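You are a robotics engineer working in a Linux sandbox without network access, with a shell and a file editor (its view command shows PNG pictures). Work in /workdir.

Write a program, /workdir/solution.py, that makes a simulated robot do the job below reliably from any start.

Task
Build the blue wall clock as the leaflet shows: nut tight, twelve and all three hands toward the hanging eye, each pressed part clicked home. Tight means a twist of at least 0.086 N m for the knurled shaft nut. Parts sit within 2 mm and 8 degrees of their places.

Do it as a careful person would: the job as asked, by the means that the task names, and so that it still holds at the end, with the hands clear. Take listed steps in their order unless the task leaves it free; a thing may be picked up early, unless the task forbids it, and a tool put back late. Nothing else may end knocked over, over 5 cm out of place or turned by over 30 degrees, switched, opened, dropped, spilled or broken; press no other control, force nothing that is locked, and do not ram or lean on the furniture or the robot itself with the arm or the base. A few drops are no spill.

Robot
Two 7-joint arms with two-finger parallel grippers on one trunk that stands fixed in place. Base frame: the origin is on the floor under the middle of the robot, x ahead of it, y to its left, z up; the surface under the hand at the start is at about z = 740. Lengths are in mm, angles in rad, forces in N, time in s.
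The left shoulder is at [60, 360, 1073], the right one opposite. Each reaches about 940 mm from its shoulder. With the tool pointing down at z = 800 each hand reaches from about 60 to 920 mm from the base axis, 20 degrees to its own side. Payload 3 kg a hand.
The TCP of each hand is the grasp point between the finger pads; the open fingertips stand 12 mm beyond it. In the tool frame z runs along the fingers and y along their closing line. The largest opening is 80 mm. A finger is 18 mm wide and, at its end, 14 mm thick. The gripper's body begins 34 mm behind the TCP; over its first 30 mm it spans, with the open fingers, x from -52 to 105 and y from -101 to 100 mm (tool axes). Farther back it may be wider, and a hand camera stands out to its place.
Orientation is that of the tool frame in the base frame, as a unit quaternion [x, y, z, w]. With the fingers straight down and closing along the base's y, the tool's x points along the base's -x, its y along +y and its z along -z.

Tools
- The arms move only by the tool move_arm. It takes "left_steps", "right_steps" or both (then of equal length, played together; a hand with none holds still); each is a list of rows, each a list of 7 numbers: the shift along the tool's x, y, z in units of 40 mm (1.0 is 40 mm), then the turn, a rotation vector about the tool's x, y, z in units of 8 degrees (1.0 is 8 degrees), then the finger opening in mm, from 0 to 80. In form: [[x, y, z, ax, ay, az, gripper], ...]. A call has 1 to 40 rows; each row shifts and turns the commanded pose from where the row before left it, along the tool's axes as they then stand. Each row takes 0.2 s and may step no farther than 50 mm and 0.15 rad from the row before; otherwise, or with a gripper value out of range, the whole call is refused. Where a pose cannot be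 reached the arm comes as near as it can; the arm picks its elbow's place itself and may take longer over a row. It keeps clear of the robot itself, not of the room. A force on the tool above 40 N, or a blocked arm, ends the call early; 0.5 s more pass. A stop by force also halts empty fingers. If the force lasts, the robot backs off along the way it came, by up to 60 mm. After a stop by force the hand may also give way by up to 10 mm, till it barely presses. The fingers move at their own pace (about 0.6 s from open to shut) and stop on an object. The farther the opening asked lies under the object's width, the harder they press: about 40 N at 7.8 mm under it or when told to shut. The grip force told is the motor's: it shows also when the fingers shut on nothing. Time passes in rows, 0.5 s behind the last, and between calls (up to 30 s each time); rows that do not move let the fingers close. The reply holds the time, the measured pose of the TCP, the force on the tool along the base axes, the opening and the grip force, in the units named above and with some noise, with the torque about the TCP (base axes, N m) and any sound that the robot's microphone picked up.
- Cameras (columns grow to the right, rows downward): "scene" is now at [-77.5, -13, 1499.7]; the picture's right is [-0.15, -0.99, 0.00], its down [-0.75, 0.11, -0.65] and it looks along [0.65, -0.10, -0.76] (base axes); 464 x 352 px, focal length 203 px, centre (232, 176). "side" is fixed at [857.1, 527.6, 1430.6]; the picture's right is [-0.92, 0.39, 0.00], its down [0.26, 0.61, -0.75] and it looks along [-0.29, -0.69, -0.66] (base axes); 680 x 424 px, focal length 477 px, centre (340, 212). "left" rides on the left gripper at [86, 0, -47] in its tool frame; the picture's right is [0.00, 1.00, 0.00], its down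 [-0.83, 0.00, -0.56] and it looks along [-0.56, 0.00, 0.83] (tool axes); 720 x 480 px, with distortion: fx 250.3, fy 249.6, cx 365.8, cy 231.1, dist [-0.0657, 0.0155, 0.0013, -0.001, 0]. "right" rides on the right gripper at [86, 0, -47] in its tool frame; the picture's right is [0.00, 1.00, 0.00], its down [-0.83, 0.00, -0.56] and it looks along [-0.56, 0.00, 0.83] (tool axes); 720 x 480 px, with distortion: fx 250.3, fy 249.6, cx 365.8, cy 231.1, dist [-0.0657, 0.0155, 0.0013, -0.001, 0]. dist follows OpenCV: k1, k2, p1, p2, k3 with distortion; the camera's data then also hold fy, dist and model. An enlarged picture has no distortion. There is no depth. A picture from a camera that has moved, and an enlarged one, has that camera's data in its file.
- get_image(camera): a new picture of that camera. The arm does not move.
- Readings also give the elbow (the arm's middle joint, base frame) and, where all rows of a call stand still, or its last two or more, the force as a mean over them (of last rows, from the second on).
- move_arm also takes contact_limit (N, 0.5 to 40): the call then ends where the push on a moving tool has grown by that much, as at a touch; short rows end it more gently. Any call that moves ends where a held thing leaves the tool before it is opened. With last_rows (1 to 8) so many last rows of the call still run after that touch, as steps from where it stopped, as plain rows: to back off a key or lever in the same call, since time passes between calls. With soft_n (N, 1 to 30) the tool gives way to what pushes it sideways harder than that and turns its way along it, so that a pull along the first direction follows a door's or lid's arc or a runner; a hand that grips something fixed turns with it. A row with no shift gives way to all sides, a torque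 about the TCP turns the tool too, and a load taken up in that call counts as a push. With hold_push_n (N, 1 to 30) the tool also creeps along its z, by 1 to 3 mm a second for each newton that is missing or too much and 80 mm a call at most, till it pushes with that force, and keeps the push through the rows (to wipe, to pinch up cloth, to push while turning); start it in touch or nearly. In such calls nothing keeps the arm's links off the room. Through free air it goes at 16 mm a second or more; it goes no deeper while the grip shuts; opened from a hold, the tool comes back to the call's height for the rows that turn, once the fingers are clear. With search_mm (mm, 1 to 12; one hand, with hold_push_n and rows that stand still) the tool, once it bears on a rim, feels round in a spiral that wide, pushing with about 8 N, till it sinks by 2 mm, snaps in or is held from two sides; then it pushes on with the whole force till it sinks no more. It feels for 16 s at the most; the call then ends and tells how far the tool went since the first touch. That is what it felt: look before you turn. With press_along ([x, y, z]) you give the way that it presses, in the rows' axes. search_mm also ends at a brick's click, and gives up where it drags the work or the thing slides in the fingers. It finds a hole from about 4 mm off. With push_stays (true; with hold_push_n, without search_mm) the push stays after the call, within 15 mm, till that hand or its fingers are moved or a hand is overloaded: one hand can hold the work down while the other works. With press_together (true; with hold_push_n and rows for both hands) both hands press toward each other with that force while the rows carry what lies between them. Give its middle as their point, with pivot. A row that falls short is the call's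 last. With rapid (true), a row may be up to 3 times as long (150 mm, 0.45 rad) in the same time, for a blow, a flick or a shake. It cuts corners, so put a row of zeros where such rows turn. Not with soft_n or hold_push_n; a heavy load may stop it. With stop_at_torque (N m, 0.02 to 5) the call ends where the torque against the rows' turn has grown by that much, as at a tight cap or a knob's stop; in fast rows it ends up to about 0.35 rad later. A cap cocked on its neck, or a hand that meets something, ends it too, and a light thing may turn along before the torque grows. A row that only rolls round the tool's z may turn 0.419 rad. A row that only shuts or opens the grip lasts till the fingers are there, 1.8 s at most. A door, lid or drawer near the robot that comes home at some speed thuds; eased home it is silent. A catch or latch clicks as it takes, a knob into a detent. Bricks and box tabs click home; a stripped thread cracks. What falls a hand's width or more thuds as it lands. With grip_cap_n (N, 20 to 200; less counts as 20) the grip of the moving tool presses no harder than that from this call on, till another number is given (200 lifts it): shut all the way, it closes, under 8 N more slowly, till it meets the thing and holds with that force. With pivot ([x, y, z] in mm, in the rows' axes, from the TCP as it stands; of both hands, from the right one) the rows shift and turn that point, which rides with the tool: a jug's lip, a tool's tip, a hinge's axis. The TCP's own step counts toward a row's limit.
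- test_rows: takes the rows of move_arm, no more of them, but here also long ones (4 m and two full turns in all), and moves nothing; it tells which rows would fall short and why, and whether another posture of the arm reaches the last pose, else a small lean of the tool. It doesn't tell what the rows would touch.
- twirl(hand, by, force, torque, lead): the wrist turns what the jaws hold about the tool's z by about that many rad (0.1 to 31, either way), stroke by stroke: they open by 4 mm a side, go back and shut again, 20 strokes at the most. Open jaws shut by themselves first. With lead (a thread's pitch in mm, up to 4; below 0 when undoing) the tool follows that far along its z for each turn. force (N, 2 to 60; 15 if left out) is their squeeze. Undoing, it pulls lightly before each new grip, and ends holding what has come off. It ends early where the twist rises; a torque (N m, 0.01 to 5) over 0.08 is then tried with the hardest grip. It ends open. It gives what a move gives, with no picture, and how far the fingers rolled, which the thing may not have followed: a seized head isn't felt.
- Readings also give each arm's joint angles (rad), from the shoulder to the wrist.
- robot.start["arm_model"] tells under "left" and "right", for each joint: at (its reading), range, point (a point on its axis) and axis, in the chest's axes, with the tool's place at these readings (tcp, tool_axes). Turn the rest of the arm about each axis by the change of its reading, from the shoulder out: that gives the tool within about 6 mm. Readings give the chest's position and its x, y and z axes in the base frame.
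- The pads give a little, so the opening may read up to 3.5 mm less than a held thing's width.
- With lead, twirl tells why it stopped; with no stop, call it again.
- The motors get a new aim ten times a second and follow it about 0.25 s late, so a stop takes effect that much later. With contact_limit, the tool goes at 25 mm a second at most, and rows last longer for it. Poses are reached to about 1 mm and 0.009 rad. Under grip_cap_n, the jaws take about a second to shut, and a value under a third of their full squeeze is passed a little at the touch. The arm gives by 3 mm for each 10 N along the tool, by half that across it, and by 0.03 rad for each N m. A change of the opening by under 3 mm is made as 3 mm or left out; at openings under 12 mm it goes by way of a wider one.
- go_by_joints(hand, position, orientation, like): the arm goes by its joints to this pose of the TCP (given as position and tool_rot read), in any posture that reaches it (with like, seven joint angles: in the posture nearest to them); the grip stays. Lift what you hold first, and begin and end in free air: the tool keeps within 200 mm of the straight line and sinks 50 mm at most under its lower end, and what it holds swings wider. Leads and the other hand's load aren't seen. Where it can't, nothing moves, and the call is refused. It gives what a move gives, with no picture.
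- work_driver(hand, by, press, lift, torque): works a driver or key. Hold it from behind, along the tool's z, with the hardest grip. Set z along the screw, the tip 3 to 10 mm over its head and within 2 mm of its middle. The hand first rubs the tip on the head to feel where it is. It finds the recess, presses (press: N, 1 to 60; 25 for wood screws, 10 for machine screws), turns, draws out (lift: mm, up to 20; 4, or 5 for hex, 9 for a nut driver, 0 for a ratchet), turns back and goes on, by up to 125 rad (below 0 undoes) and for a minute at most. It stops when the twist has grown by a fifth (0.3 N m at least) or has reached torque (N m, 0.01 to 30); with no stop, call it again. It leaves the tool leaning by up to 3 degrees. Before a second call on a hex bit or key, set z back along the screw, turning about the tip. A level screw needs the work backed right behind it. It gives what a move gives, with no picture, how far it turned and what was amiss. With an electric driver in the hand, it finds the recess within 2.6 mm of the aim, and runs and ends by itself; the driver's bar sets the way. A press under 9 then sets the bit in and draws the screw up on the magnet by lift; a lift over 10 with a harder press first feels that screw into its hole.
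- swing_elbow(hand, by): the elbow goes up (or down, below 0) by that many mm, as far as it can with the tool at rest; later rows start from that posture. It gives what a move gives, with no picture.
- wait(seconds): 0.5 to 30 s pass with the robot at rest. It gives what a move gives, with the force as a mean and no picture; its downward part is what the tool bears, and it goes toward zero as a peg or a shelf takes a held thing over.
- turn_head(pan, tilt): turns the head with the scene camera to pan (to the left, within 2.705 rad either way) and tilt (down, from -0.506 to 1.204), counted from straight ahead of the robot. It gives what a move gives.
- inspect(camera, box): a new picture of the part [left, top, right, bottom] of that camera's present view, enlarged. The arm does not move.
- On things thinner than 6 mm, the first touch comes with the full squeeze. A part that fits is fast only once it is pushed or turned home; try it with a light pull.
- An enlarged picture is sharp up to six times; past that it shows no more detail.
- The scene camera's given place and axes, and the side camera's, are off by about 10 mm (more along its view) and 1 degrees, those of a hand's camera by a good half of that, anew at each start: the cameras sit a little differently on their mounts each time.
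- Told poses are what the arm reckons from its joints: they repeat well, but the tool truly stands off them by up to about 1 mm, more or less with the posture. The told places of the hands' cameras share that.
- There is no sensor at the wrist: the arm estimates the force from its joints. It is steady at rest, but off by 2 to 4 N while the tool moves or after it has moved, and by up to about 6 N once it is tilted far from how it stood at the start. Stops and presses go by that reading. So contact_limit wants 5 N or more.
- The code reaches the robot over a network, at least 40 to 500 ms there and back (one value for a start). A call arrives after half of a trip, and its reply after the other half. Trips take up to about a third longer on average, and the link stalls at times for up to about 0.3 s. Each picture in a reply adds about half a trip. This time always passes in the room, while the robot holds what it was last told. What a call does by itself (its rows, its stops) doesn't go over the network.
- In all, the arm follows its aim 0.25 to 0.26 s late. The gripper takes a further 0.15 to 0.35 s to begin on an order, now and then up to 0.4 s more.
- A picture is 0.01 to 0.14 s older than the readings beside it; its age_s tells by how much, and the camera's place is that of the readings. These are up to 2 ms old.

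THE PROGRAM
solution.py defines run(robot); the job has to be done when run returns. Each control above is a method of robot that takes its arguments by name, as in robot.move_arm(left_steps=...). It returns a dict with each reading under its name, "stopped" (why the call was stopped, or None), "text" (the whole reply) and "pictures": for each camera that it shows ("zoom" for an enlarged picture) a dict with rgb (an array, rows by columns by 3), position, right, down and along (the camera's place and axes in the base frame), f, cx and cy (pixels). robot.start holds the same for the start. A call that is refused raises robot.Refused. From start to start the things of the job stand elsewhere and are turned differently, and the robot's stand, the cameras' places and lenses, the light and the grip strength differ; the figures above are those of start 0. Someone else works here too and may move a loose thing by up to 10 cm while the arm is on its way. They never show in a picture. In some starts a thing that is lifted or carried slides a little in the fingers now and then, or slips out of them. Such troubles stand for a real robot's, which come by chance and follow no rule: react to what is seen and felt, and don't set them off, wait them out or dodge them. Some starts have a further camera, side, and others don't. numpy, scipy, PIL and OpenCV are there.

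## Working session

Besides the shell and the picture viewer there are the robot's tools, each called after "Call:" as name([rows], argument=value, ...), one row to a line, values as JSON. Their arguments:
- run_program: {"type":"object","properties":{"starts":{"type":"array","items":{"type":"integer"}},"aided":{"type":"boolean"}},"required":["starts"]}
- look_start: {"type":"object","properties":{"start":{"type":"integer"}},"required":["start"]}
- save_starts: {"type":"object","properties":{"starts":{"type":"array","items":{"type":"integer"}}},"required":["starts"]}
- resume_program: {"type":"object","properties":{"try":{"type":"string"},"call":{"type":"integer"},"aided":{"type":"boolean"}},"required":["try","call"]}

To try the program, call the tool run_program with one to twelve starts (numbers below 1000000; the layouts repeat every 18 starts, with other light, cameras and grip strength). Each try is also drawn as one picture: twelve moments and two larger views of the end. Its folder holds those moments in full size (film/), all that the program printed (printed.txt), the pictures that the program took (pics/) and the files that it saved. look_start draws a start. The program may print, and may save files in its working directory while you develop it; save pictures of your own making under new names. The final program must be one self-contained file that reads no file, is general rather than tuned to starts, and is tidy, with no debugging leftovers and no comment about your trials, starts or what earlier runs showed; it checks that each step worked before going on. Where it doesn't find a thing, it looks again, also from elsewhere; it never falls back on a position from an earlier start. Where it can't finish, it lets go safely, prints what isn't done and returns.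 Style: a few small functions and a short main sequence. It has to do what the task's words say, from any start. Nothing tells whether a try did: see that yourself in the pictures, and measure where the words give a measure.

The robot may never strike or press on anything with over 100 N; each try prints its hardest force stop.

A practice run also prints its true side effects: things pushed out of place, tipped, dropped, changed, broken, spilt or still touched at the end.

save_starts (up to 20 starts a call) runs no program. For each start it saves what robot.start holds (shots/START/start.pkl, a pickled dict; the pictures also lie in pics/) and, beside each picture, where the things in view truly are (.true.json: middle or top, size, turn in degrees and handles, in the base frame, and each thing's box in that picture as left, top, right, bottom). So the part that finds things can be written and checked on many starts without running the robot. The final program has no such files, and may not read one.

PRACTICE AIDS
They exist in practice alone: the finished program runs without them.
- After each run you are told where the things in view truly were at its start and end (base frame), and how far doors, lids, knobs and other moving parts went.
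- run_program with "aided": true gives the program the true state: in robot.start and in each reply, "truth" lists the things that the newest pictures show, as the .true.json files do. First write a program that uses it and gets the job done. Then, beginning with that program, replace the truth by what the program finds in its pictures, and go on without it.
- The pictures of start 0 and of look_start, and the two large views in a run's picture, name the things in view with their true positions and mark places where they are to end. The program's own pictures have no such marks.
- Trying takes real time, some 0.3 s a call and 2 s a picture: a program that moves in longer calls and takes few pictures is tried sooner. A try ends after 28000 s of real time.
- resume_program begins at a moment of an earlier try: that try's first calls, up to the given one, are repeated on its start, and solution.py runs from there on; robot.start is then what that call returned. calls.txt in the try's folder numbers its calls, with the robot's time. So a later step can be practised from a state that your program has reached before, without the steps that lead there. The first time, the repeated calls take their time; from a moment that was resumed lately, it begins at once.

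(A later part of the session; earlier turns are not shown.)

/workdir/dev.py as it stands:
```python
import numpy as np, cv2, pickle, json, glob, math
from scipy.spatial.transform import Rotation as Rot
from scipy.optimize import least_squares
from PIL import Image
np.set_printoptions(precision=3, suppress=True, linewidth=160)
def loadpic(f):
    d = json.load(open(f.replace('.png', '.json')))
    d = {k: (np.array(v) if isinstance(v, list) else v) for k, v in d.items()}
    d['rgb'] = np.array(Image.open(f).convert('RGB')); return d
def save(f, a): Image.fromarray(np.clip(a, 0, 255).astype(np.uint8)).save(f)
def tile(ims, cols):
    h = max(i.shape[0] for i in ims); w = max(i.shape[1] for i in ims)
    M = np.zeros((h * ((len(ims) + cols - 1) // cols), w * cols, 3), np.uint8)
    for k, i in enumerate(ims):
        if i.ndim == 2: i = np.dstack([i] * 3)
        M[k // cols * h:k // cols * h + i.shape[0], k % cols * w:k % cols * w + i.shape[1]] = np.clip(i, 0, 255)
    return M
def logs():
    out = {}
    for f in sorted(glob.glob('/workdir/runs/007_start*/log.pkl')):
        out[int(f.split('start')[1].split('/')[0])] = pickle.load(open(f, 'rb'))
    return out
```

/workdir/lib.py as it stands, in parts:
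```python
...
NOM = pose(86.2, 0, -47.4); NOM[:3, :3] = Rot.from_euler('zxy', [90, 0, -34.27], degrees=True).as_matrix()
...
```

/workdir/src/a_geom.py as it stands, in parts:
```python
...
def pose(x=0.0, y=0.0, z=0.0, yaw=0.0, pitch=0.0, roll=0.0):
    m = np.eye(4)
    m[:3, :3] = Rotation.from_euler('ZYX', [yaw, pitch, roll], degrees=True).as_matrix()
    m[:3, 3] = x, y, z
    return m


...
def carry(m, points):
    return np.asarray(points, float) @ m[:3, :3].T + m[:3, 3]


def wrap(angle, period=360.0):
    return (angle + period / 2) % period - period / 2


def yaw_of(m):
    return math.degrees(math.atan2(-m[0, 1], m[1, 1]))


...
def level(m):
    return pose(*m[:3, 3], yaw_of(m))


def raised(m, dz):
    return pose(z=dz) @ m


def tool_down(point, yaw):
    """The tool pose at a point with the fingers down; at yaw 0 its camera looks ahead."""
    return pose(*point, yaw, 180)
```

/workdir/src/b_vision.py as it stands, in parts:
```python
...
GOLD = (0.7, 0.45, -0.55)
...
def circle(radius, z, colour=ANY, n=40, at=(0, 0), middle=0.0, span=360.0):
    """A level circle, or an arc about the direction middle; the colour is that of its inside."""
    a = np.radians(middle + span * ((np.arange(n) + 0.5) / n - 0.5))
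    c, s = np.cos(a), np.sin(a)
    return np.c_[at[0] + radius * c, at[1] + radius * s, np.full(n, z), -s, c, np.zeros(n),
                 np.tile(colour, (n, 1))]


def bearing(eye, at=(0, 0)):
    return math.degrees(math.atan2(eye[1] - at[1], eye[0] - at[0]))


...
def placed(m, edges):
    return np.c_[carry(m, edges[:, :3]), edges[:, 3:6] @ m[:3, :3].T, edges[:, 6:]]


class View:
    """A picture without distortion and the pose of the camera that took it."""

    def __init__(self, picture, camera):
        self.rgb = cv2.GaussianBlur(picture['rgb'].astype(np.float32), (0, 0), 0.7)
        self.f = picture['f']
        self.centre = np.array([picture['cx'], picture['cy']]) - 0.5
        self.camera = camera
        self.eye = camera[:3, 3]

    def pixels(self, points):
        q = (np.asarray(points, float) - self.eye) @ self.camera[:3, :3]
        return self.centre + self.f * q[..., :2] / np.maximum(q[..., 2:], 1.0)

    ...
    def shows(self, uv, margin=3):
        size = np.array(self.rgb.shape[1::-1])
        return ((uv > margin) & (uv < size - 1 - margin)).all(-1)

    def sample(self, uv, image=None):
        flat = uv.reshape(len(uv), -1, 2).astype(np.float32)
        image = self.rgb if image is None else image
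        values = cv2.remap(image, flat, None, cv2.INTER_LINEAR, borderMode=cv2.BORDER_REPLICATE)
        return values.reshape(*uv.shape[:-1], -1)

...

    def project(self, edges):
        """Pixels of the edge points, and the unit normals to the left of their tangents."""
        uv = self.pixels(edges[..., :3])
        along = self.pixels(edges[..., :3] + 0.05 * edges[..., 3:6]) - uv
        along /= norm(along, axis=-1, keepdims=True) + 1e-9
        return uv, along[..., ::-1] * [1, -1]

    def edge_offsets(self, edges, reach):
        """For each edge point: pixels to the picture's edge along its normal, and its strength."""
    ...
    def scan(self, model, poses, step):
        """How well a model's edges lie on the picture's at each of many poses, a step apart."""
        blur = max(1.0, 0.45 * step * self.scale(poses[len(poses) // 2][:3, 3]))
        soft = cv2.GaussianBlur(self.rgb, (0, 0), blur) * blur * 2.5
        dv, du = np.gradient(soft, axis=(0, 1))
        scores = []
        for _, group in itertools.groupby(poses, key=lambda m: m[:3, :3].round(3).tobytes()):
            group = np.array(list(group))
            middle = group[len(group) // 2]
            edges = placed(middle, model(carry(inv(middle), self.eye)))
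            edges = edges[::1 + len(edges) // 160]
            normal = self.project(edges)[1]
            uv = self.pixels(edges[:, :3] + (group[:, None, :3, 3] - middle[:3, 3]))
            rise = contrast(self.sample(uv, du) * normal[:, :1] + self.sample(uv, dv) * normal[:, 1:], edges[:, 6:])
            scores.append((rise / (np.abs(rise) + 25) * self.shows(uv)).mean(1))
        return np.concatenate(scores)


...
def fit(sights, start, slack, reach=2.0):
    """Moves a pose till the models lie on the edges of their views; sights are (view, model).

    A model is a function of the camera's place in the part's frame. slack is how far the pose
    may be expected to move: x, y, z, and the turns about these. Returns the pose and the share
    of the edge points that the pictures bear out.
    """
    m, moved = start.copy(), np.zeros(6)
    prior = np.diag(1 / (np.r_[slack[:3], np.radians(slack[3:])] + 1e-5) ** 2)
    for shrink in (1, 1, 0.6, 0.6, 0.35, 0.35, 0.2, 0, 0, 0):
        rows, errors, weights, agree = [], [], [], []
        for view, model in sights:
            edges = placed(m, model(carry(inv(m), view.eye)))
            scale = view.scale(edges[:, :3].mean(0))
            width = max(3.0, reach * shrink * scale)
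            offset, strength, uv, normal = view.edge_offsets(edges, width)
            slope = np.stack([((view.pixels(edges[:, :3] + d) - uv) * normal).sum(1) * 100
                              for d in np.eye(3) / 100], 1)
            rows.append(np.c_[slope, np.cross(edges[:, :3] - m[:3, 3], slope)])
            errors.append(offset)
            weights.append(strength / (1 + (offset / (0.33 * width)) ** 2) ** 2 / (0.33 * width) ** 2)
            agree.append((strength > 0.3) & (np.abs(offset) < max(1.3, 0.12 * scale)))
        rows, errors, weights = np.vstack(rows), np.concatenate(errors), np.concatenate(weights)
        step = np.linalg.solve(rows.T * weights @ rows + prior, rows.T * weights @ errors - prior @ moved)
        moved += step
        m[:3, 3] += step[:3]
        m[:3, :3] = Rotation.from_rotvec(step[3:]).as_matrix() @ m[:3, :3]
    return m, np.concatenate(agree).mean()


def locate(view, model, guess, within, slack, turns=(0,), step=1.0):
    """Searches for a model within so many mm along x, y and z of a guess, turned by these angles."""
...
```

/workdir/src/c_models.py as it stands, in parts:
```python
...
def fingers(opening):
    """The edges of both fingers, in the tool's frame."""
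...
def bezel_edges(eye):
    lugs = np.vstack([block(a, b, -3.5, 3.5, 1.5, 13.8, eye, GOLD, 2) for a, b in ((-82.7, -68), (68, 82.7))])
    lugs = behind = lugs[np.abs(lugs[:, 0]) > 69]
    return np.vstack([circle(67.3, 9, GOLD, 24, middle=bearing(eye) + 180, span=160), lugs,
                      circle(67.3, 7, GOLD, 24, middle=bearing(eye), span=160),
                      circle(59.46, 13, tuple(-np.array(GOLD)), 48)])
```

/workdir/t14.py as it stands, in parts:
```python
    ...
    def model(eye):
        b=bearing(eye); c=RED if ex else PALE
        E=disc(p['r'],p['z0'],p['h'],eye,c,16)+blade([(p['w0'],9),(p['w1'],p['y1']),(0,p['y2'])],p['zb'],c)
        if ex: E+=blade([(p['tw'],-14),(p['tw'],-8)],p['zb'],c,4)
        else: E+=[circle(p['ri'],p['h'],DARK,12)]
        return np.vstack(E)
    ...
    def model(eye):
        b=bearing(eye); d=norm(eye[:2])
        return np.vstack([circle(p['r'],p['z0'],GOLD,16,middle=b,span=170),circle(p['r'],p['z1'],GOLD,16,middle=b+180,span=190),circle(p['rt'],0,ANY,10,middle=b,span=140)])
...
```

View /tmp/a.png

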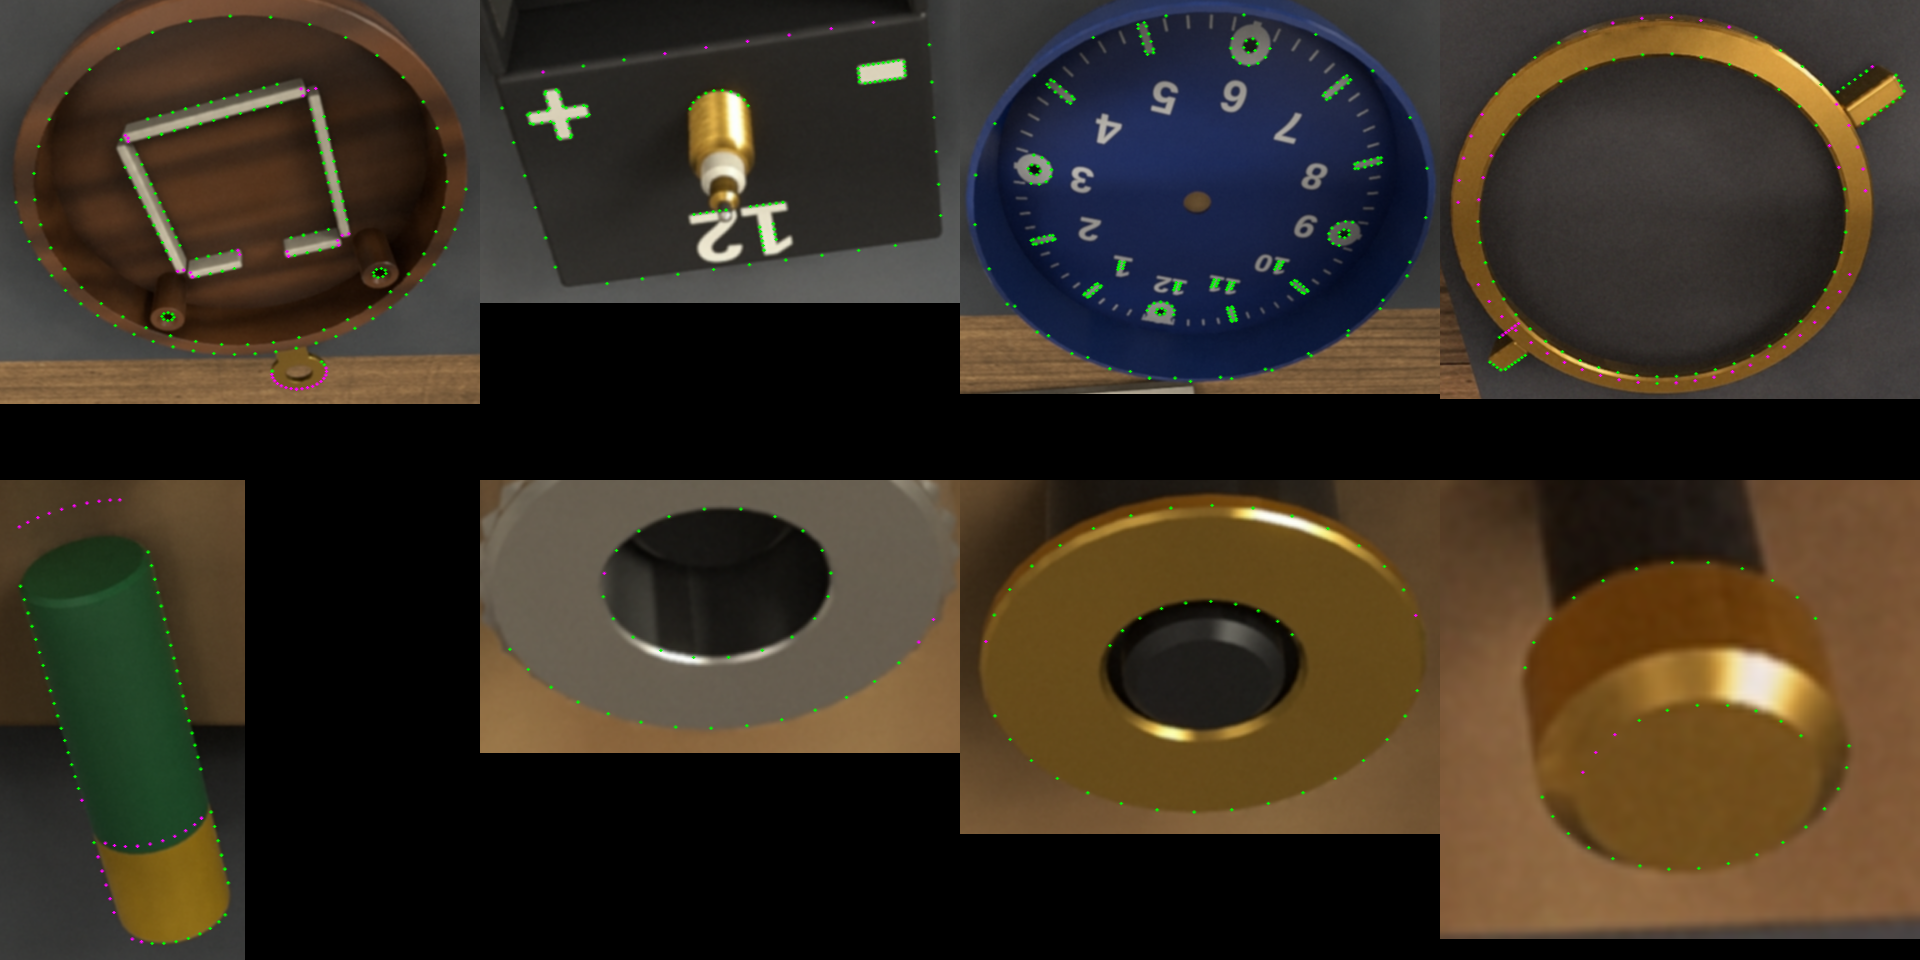

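```bash
cd /workdir && python3 - <<'E'
s=open('/workdir/src/c_models.py').read()
s=s.replace('''    lugs = behind = lugs[np.abs(lugs[:, 0]) > 69]
    return np.vstack([circle(67.3, 9, GOLD, 24, middle=bearing(eye) + 180, span=160), lugs,
                      circle(67.3, 7, GOLD, 24, middle=bearing(eye), span=160),
                      circle(59.46, 13, tuple(-np.array(GOLD)), 48)])''','''    return np.vstack([circle(67.6, 12.5, GOLD, 48), circle(59.46, 13, tuple(-np.array(GOLD)), 48),
                      lugs[np.abs(lugs[:, 0]) > 69]])''')
open('/workdir/src/c_models.py','w').write(s)
s=open('/workdir/src/b_vision.py').read()
s=s.replace('''    def __init__(self, picture, camera):
''','''    def __init__(self, picture, camera, tool=None, opening=0.0):
''').replace('''        self.eye = camera[:3, 3]
''','''        self.eye = camera[:3, 3]
        self.tool, self.opening = tool, opening
''').replace('''    def sample(self, uv''','''    def clear(self, points):
        """Which of the points the fingers do not hide."""
        if self.tool is None:
            return np.ones(len(points), bool)
        eye, points = carry(inv(self.tool), self.eye), carry(inv(self.tool), points)
        hidden = np.zeros(len(points), bool)
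        for x in (9, 3, -3, -9):
            share = (x - eye[0]) / np.minimum(points[:, 0] - eye[0], -1e-3)
            _, y, z = (eye + share[:, None] * (points - eye)).T
            beside = np.abs(y) - self.opening / 2
            hidden |= (share < 1.01) & (z < 12.5) & (beside > -0.4) & (beside < 15.5 + (-6 - z).clip(0) * 0.8)
        return ~hidden

    def sample(self, uv''')
s=s.replace('''            edges = placed(m, model(carry(inv(m), view.eye)))
            scale''','''            edges = view.edges(model, m)
            scale''')
s=s.replace('''            edges = placed(middle, model(carry(inv(middle), self.eye)))
''','''            edges = self.edges(model, middle)
''')
s=s.replace('''    def project(self, edges):''','''    def edges(self, model, m):
        """The edges of a model at a pose that the picture can show."""
        edges = placed(m, model(carry(inv(m), self.eye)))
        seen = self.clear(edges[:, :3]) & self.shows(self.pixels(edges[:, :3]))
        return edges[seen] if seen.mean() > 0.2 else edges

    def project(self, edges):''')
open('/workdir/src/b_vision.py','w').write(s)
E
cat > src/d_arm.py <<'E'


# ---------------------------------------------------------------- the arms

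CAMERA = pose(86.2, 0, -47.4, pitch=-34.27) @ pose(yaw=90)
REACH = 775.0


class Arm:
    """One arm with its hand camera. aim is the commanded pose of the tool, tool the measured one."""

    def __init__(self, robot, side):
        self.robot, self.side = robot, side
        self.shoulder = np.array([60.0, 360.0 if side == 'left' else -360.0])
        self.lens = robot.start['pictures'][side]
        self.mount = CAMERA
        self.opening = 80.0
        self.read(robot.start)
        self.aim = self.tool.copy()

    def read(self, reply):
        get = lambda name: np.array(reply[f'{self.side}_{name}'], float)
        self.tool = pose(*get('position'))
        self.tool[:3, :3] = Rotation.from_quat(get('tool_rot')).as_matrix()
        self.force, self.width, self.joints = get('force'), float(get('gripper_width')), get('joint angles')
        self.reply = reply
        return reply

    def rows(self, goals, step):
        """Rows that lead from the aim through the goals."""
        rows, here = [], self.aim
        for goal in goals:
            shift = goal[:3, 3] - here[:3, 3]
            turn = Rotation.from_matrix(here[:3, :3].T @ goal[:3, :3]).as_rotvec()
            n = max(1, math.ceil(norm(shift) / step), math.ceil(norm(turn) / 0.14))
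            for k in range(n):
                axes = here[:3, :3] @ Rotation.from_rotvec(turn * k / n).as_matrix()
                rows.append([*(shift @ axes / n / 40).tolist(), *(np.degrees(turn) / n / 8).tolist(), self.opening])
            here = goal
        return rows

    def play(self, rows, **options):
        return self.read(self.robot.move_arm(**{f'{self.side}_steps': rows}, **options))

    def move(self, *goals, step=40.0, **options):
        """Moves through the goals; tells whether it went all the way."""
        rows = self.rows(goals, step)
        for first in range(0, len(rows), 40):
            if self.play(rows[first:first + 40], **options)['stopped']:
                self.aim = self.tool.copy()
                return False
        self.aim = goals[-1].copy()
        return True

    def stay(self, seconds, **options):
        return self.play([[0, 0, 0, 0, 0, 0, self.opening]] * max(1, round(seconds / 0.2)), **options)

    def grip(self, opening, **options):
        self.opening = float(opening)
        self.stay(0.4, **options)

    def settle(self, goal, point=(0, 0, 0)):
        """Moves to a goal and corrects till a point of the tool is where it would be there."""
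        self.move(goal, step=15)
        for _ in range(3):
            miss = carry(goal, point) - carry(self.tool, point)
            if np.abs(miss).max() < 0.5:
                break
            self.move(pose(*miss * (np.abs(miss) > 0.4)) @ self.aim)

    def look(self, point, radius):
        """An enlarged view of so many mm around a point."""
        q = carry(inv(self.tool @ CAMERA), point) * 0.5 + carry(inv(self.tool @ self.mount), point) * 0.5
        q = carry(inv(self.tool @ self.mount), point)
        slope = q[:2] / max(q[2], 1.0)
        k1, k2 = self.lens['dist'][:2]
        r2 = min(slope @ slope, 3.0)
        centre = self.lens['f'] * slope * (1 + k1 * r2 + k2 * r2 ** 2) + [self.lens['cx'], self.lens['cy']]
        half = np.array([1.5, 1.0]) * np.clip(radius * self.lens['f'] * norm(q) / q[2] ** 2, 40, 240)
        centre = centre.clip(half, [720, 480] - half)
        return self.picture(np.r_[centre - half, centre + half])

    def picture(self, box):
        zoom = self.robot.inspect(camera=self.side, box=[round(v) for v in box])['pictures']['zoom']
        axes = Rotation.from_matrix(np.c_[zoom['right'], zoom['down'], zoom['along']]).as_matrix()
        self.tool[:3, :3] = axes @ CAMERA[:3, :3].T
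        return View(zoom, self.tool @ self.mount, self.tool.copy(), self.width)

    def calibrate(self):
        """Finds the camera's true place on the hand from pictures of the fingers."""
        sights = []
        for opening in (16, 50, 80):
            self.grip(opening)
            self.stay(0.4)
            view = self.picture([360 - 110 - opening, 250 - opening / 8, 360 + 110 + opening, 420 + opening * 0.7])
            view.camera, view.eye, view.tool = CAMERA, CAMERA[:3, 3], None
            sights.append((view, fingers(self.width)))
        rough, _ = locate(*sights[1], np.eye(4), (14, 14, 18), (3, 3, 3, 0.5, 0.5, 0.5), step=2)
        found, agree = fit(sights, rough, (3, 3, 3, 1, 1, 1), 1.5)
        self.mount = inv(found) @ CAMERA
        return agree
E
cat > src/z_debug.py <<'E'


# ---- development only
import pickle, time, re
from PIL import Image
_LOG = open('log.txt', 'w'); _N = [0]; _VIEWS = []
def say(*a):
    print(*[np.round(x, 2) if isinstance(x, (np.ndarray, float)) else x for x in a], file=_LOG, flush=True)
def ps(m):
    r = Rotation.from_matrix(m[:3, :3]).as_euler('ZYX', degrees=True)
    if abs(r[2]) > 90: r = Rotation.from_matrix((m @ pose(pitch=180))[:3, :3]).as_euler('ZYX', degrees=True)
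    return '[%.2f %.2f %.2f | %.1f %.1f %.1f]' % (*m[:3, 3], *r)
_read = Arm.read
def _r(self, reply):
    _read(self, reply)
    if reply is not self.robot.start:
        _N[0] += 1
        extra = [l for l in reply['text'].split('\n') if l and not re.match(r'(time|left_|right_|chest|head |left joints|right joints|truth)', l)]
        say(f"  t{reply['time']:.1f} {self.side[0]}", ps(self.tool), 'w%.1f/%.0f' % (self.width, self.opening), 'g%.0f' % reply[self.side + '_gripper_force'], 'F', self.force.round(1), 'q7 %.2f' % self.joints[6], ' | '.join(extra)[:400])
    return reply
Arm.read = _r
_pic = Arm.picture
def _p(self, box):
    v = _pic(self, box); v.k = len(_VIEWS); _VIEWS.append(v.k); v.side = self.side
    d = dict(v.__dict__); d['rgb'] = v.rgb.round().astype(np.uint8); pickle.dump(d, open('v%03d.pkl' % v.k, 'wb'))
    return v
Arm.picture = _p
def show(view, model, m, tag=''):
    im = view.rgb.clip(0, 255).astype(np.uint8).copy()
    E = view.edges(model, m); off, st, uv, n = view.edge_offsets(E, 3)
    for p, o, s in zip(uv, off, st):
        cv2.circle(im, tuple(np.round(p.clip(-999, 1999) * 8).astype(int)), 10, (0, 255, 0) if s > .3 and abs(o) < 1.5 else (255, 0, 255), -1, cv2.LINE_AA, 3)
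    cv2.putText(im, f'{view.k} {tag}', (5, 18), 0, .6, (255, 255, 0), 2)
    Image.fromarray(im).save('o%03d_%s.jpg' % (view.k, tag.split(' ')[0]), quality=90)
E
cat > x1.py <<'E'

def true_pose(robot, name, dy=0, dz=0, k=0):
    t = [t for t in robot.start['truth'] if t['name'] == name][k]
    return pose(*t['centre'][:2], t['foot_top_z'][0], t['yaw']) @ pose(y=dy, z=dz)

def see(A, model, guess, radius, tag, within=(3, 3, 0), slack=(2, 2, 1.5, 0, 0, 2), turns=(0,), more=()):
    v = A.look(guess[:3, 3], radius)
    m, q = locate(v, model, guess, within, slack, turns)
    if more: m, q = fit([(u, model) for u in (v, *more)], m, slack, 1)
    say(tag, ps(m), q, 'in hand', ps(inv(A.tool @ pose(pitch=180)) @ m)); show(v, model, m, tag)
    return m, v

def near_yaw(y, period=180): return wrap(y, period)

def run(robot):
    A = Arm(robot, 'left'); R = Arm(robot, 'right')
    R.move(tool_down((450, -400, 1000), 0))
    say('cal', A.calibrate(), ps(inv(CAMERA) @ A.mount))
    case = true_pose(robot, 'wooden clock case', -13.5)
    mov = true_pose(robot, 'quartz clock movement', -5)
    # movement
    yaw = near_yaw(yaw_of(mov) + 90)
    hold = lambda m, z: tool_down(carry(m, (0, 0, z)), yaw)
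    A.move(hold(mov, 100) @ pose(x=-30)); mov, v1 = see(A, movement_edges, mov, 50, 'mov1')
    A.move(hold(mov, 50)); mov, v2 = see(A, movement_edges, mov, 45, 'mov2', more=[v1])
    A.grip(68)
    A.settle(hold(mov, 21)); A.grip(0)
    mov, v = see(A, movement_edges, mov, 40, 'mov3')
    A.move(raised(A.aim, 60))
    held, v = see(A, movement_edges, raised(mov, 60), 40, 'mov4', slack=(2, 2, 1, 1, 1, 1))
    grasp = inv(A.tool) @ held
    at = lambda m: tool_down(carry(m, inv(grasp)[:3, 3]), yaw_of(m @ inv(grasp)))
    A.move(at(raised(case, 70)) @ pose(x=-20))
    case, v1 = see(A, case_edges, case, 85, 'case1')
    A.settle(at(raised(case, 20)))
    case, v2 = see(A, case_edges, case, 85, 'case2', more=[v1])
    A.settle(at(raised(case, 15)))
    say('offset', ps(inv(case) @ A.tool @ grasp))
    for k in range(13):
        A.move(raised(A.aim, -1), contact_limit=10); say('offset', ps(inv(case) @ A.tool @ grasp))
        if A.reply['stopped']: break
    for n in (10, 20, 30):
        A.stay(1, hold_push_n=n); say('offset', n, ps(inv(case) @ A.tool @ grasp))
    A.aim = A.tool.copy()
    A.grip(64); A.move(raised(A.aim, 60))
    mov, v = see(A, movement_edges, raised(case, 5), 45, 'mov5'); case, v = see(A, case_edges, case, 85, 'case3')
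    say('mov in case', ps(inv(case) @ mov))
    # battery
    t = [t for t in robot.start['truth'] if t['name'] == 'clock battery'][0]
    bat = pose(*t['centre'], t['yaw']); yaw = near_yaw(t['yaw'])
    A.grip(34)
    A.move(hold(bat, 100)); A.move(hold(bat, 70) @ pose(x=-30)); bat, v1 = see(A, battery_edges, bat, 35, 'bat1', slack=(2, 2, 1.5, 3, 3, 2))
    A.move(hold(bat, 35)); bat, v2 = see(A, battery_edges, bat, 35, 'bat2', more=[v1], slack=(2, 2, 1.5, 3, 3, 2))
    A.settle(hold(bat, 8)); A.grip(0)
    bat, v = see(A, battery_edges, bat, 30, 'bat3', slack=(2, 2, 1, 3, 3, 2))
    A.move(raised(A.aim, 70))
    held, v = see(A, battery_edges, raised(bat, 70), 30, 'bat4', slack=(2, 2, 1, 3, 3, 2))
    held = level(held); grasp = inv(A.tool) @ held
    bay = mov @ pose(0, -18.8, 0)
    A.move(at(raised(bay, 60))); mov, v = see(A, movement_edges, mov, 45, 'mov6')
    bay = mov @ pose(0, -18.8, 0)
    A.settle(at(raised(bay, 28))); see(A, movement_edges, mov, 45, 'mov7')
    for k in range(20):
        A.move(raised(A.aim, -1), contact_limit=10); say('offset', ps(inv(mov) @ A.tool @ grasp))
        if A.reply['stopped']: break
    for n in (10, 20, 30):
        A.stay(1, hold_push_n=n); say('offset', n, ps(inv(mov) @ A.tool @ grasp))
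    see(A, battery_edges, A.tool @ grasp, 35, 'bat5')
    A.aim = A.tool.copy()
    A.grip(22); A.move(raised(A.aim, 50))
    mov, v = see(A, movement_edges, mov, 45, 'mov8'); bat, v = see(A, battery_edges, raised(bay, 10), 45, 'bat6', within=(2, 2, 6))
    say('battery in mov', ps(inv(mov) @ bat))
E
cat > mx.sh <<'E'
#!/bin/bash
cd /workdir; cat src/[a-f]_*.py src/z_debug.py "$@" > solution.py; python3 -m py_compile solution.py
E
chmod +x mx.sh; ./mx.sh x1.py; python3 -c "
from lib import *
print(np.abs(CAMERA-NOM).max())"
```

```text
1.1102230246251565e-16
```

Call:
run_program(starts=[16,9], aided=true)

```text
start 16: the program ran to its end; ended at 95 s after 100 calls; force stops 2, the hardest at 58 N; side effects: bc cell on the floor; picture: runs/008_start16/film.png
truly, at the start (base frame, mm): wooden clock case middle [563.0, 166.0, 751.0], turned 93.0 degrees; rubber shaft washer middle [410.0, 324.0, 760.0], turned -90.0 degrees; blue dial pan middle [566.0, 345.0, 760.0], turned -97.0 degrees; brass shaft washer middle [410.0, 269.0, 760.0], turned -90.0 degrees; quartz clock movement middle [403.0, 84.0, 759.0], turned -87.0 degrees; clock battery middle [332.0, 238.0, 747.0], turned 108.0 degrees; knurled shaft nut middle [410.0, 214.0, 762.0], turned -90.0 degrees; hour stud middle [416.0, -3.0, 761.0], turned -94.0 degrees; hour stud middle [372.0, 0.0, 761.0], turned -94.0 degrees; hour stud middle [413.0, -46.0, 761.0], turned -94.0 degrees; hour stud middle [369.0, -43.0, 761.0], turned -94.0 degrees; short clock hand middle [380.0, -97.0, 760.0], turned -94.0 degrees; long clock hand middle [385.0, -153.0, 760.0], turned -94.0 degrees; sweep hand middle [378.0, -207.0, 761.0], turned -94.0 degrees; glazed clock bezel middle [600.0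, -56.0, 747.0], turned 110.0 degrees; dial rest middle [566.0, 345.0, 746.0], turned -97.0 degrees
truly, at the end (base frame, mm): wooden clock case middle [528.0, 165.0, 751.0], turned 67.0 degrees; rubber shaft washer middle [361.0, 374.0, 760.0], turned -104.0 degrees; blue dial pan middle [566.0, 345.0, 760.0], turned -97.0 degrees; brass shaft washer middle [347.0, 320.0, 760.0], turned -102.0 degrees; quartz clock movement middle [472.0, 88.0, 759.0], turned 53.0 degrees; clock battery middle [-200.0, 429.0, 7.0], turned -3.0 degrees; knurled shaft nut middle [333.0, 267.0, 762.0], turned -103.0 degrees; hour stud middle [416.0, -3.0, 761.0], turned -94.0 degrees; hour stud middle [372.0, 0.0, 761.0], turned -94.0 degrees; hour stud middle [413.0, -46.0, 761.0], turned -94.0 degrees; hour stud middle [369.0, -43.0, 761.0], turned -94.0 degrees; short clock hand middle [380.0, -97.0, 760.0], turned -94.0 degrees; long clock hand middle [385.0, -153.0, 760.0], turned -94.0 degrees; sweep hand middle [378.0, -207.0, 761.0], turned -94.0 degrees; glazed clock bezel middle [600.0, -56.0, 747.0], turned 110.0 degrees; dial rest middle [566.0, 345.0, 746.0], turned -97.0 degrees

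start 9: the program ran to its end; ended at 91 s after 89 calls; force stops 5, the hardest at 49 N; side effects: none; picture: runs/008_start9/film.png
truly, at the start (base frame, mm): wooden clock case middle [701.0, 29.0, 751.0], turned -82.0 degrees; rubber shaft washer middle [501.0, 265.0, 760.0], turned -80.0 degrees; blue dial pan middle [707.0, 220.0, 760.0], turned -92.0 degrees; brass shaft washer middle [510.0, 211.0, 760.0], turned -80.0 degrees; quartz clock movement middle [697.0, 349.0, 759.0], turned -69.0 degrees; clock battery middle [426.0, 389.0, 747.0], turned -97.0 degrees; knurled shaft nut middle [520.0, 157.0, 762.0], turned -80.0 degrees; hour stud middle [560.0, 47.0, 761.0], turned -91.0 degrees; hour stud middle [516.0, 47.0, 761.0], turned -91.0 degrees; hour stud middle [559.0, 3.0, 761.0], turned -91.0 degrees; hour stud middle [515.0, 3.0, 761.0], turned -91.0 degrees; short clock hand middle [529.0, -50.0, 760.0], turned -91.0 degrees; long clock hand middle [537.0, -105.0, 760.0], turned -91.0 degrees; sweep hand middle [532.0, -160.0, 761.0], turned -91.0 degrees; glazed clock bezel middle [690.0, -172.0, 747.0], turned 75.0 degrees; washer board middle [503.0, 255.0, 750.0], turned -80.0 degrees
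truly, at the end (base frame, mm): wooden clock case middle [710.0, 30.0, 751.0], turned -81.0 degrees; rubber shaft washer middle [503.0, 266.0, 760.0], turned -81.0 degrees; blue dial pan middle [707.0, 220.0, 760.0], turned -92.0 degrees; brass shaft washer middle [511.0, 211.0, 760.0], turned -81.0 degrees; quartz clock movement middle [701.0, 28.0, 764.0], turned -81.0 degrees; clock battery middle [678.0, 25.0, 760.0], turned -82.0 degrees; knurled shaft nut middle [520.0, 157.0, 762.0], turned -80.0 degrees; hour stud middle [560.0, 47.0, 761.0], turned -91.0 degrees; hour stud middle [516.0, 47.0, 761.0], turned -91.0 degrees; hour stud middle [559.0, 3.0, 761.0], turned -91.0 degrees; hour stud middle [515.0, 3.0, 761.0], turned -91.0 degrees; short clock hand middle [529.0, -50.0, 760.0], turned -91.0 degrees; long clock hand middle [537.0, -105.0, 760.0], turned -91.0 degrees; sweep hand middle [532.0, -160.0, 761.0], turned -91.0 degrees; glazed clock bezel middle [690.0, -172.0, 747.0], turned 75.0 degrees; hands board middle [536.0, -65.0, 750.0], turned -91.0 degrees
```

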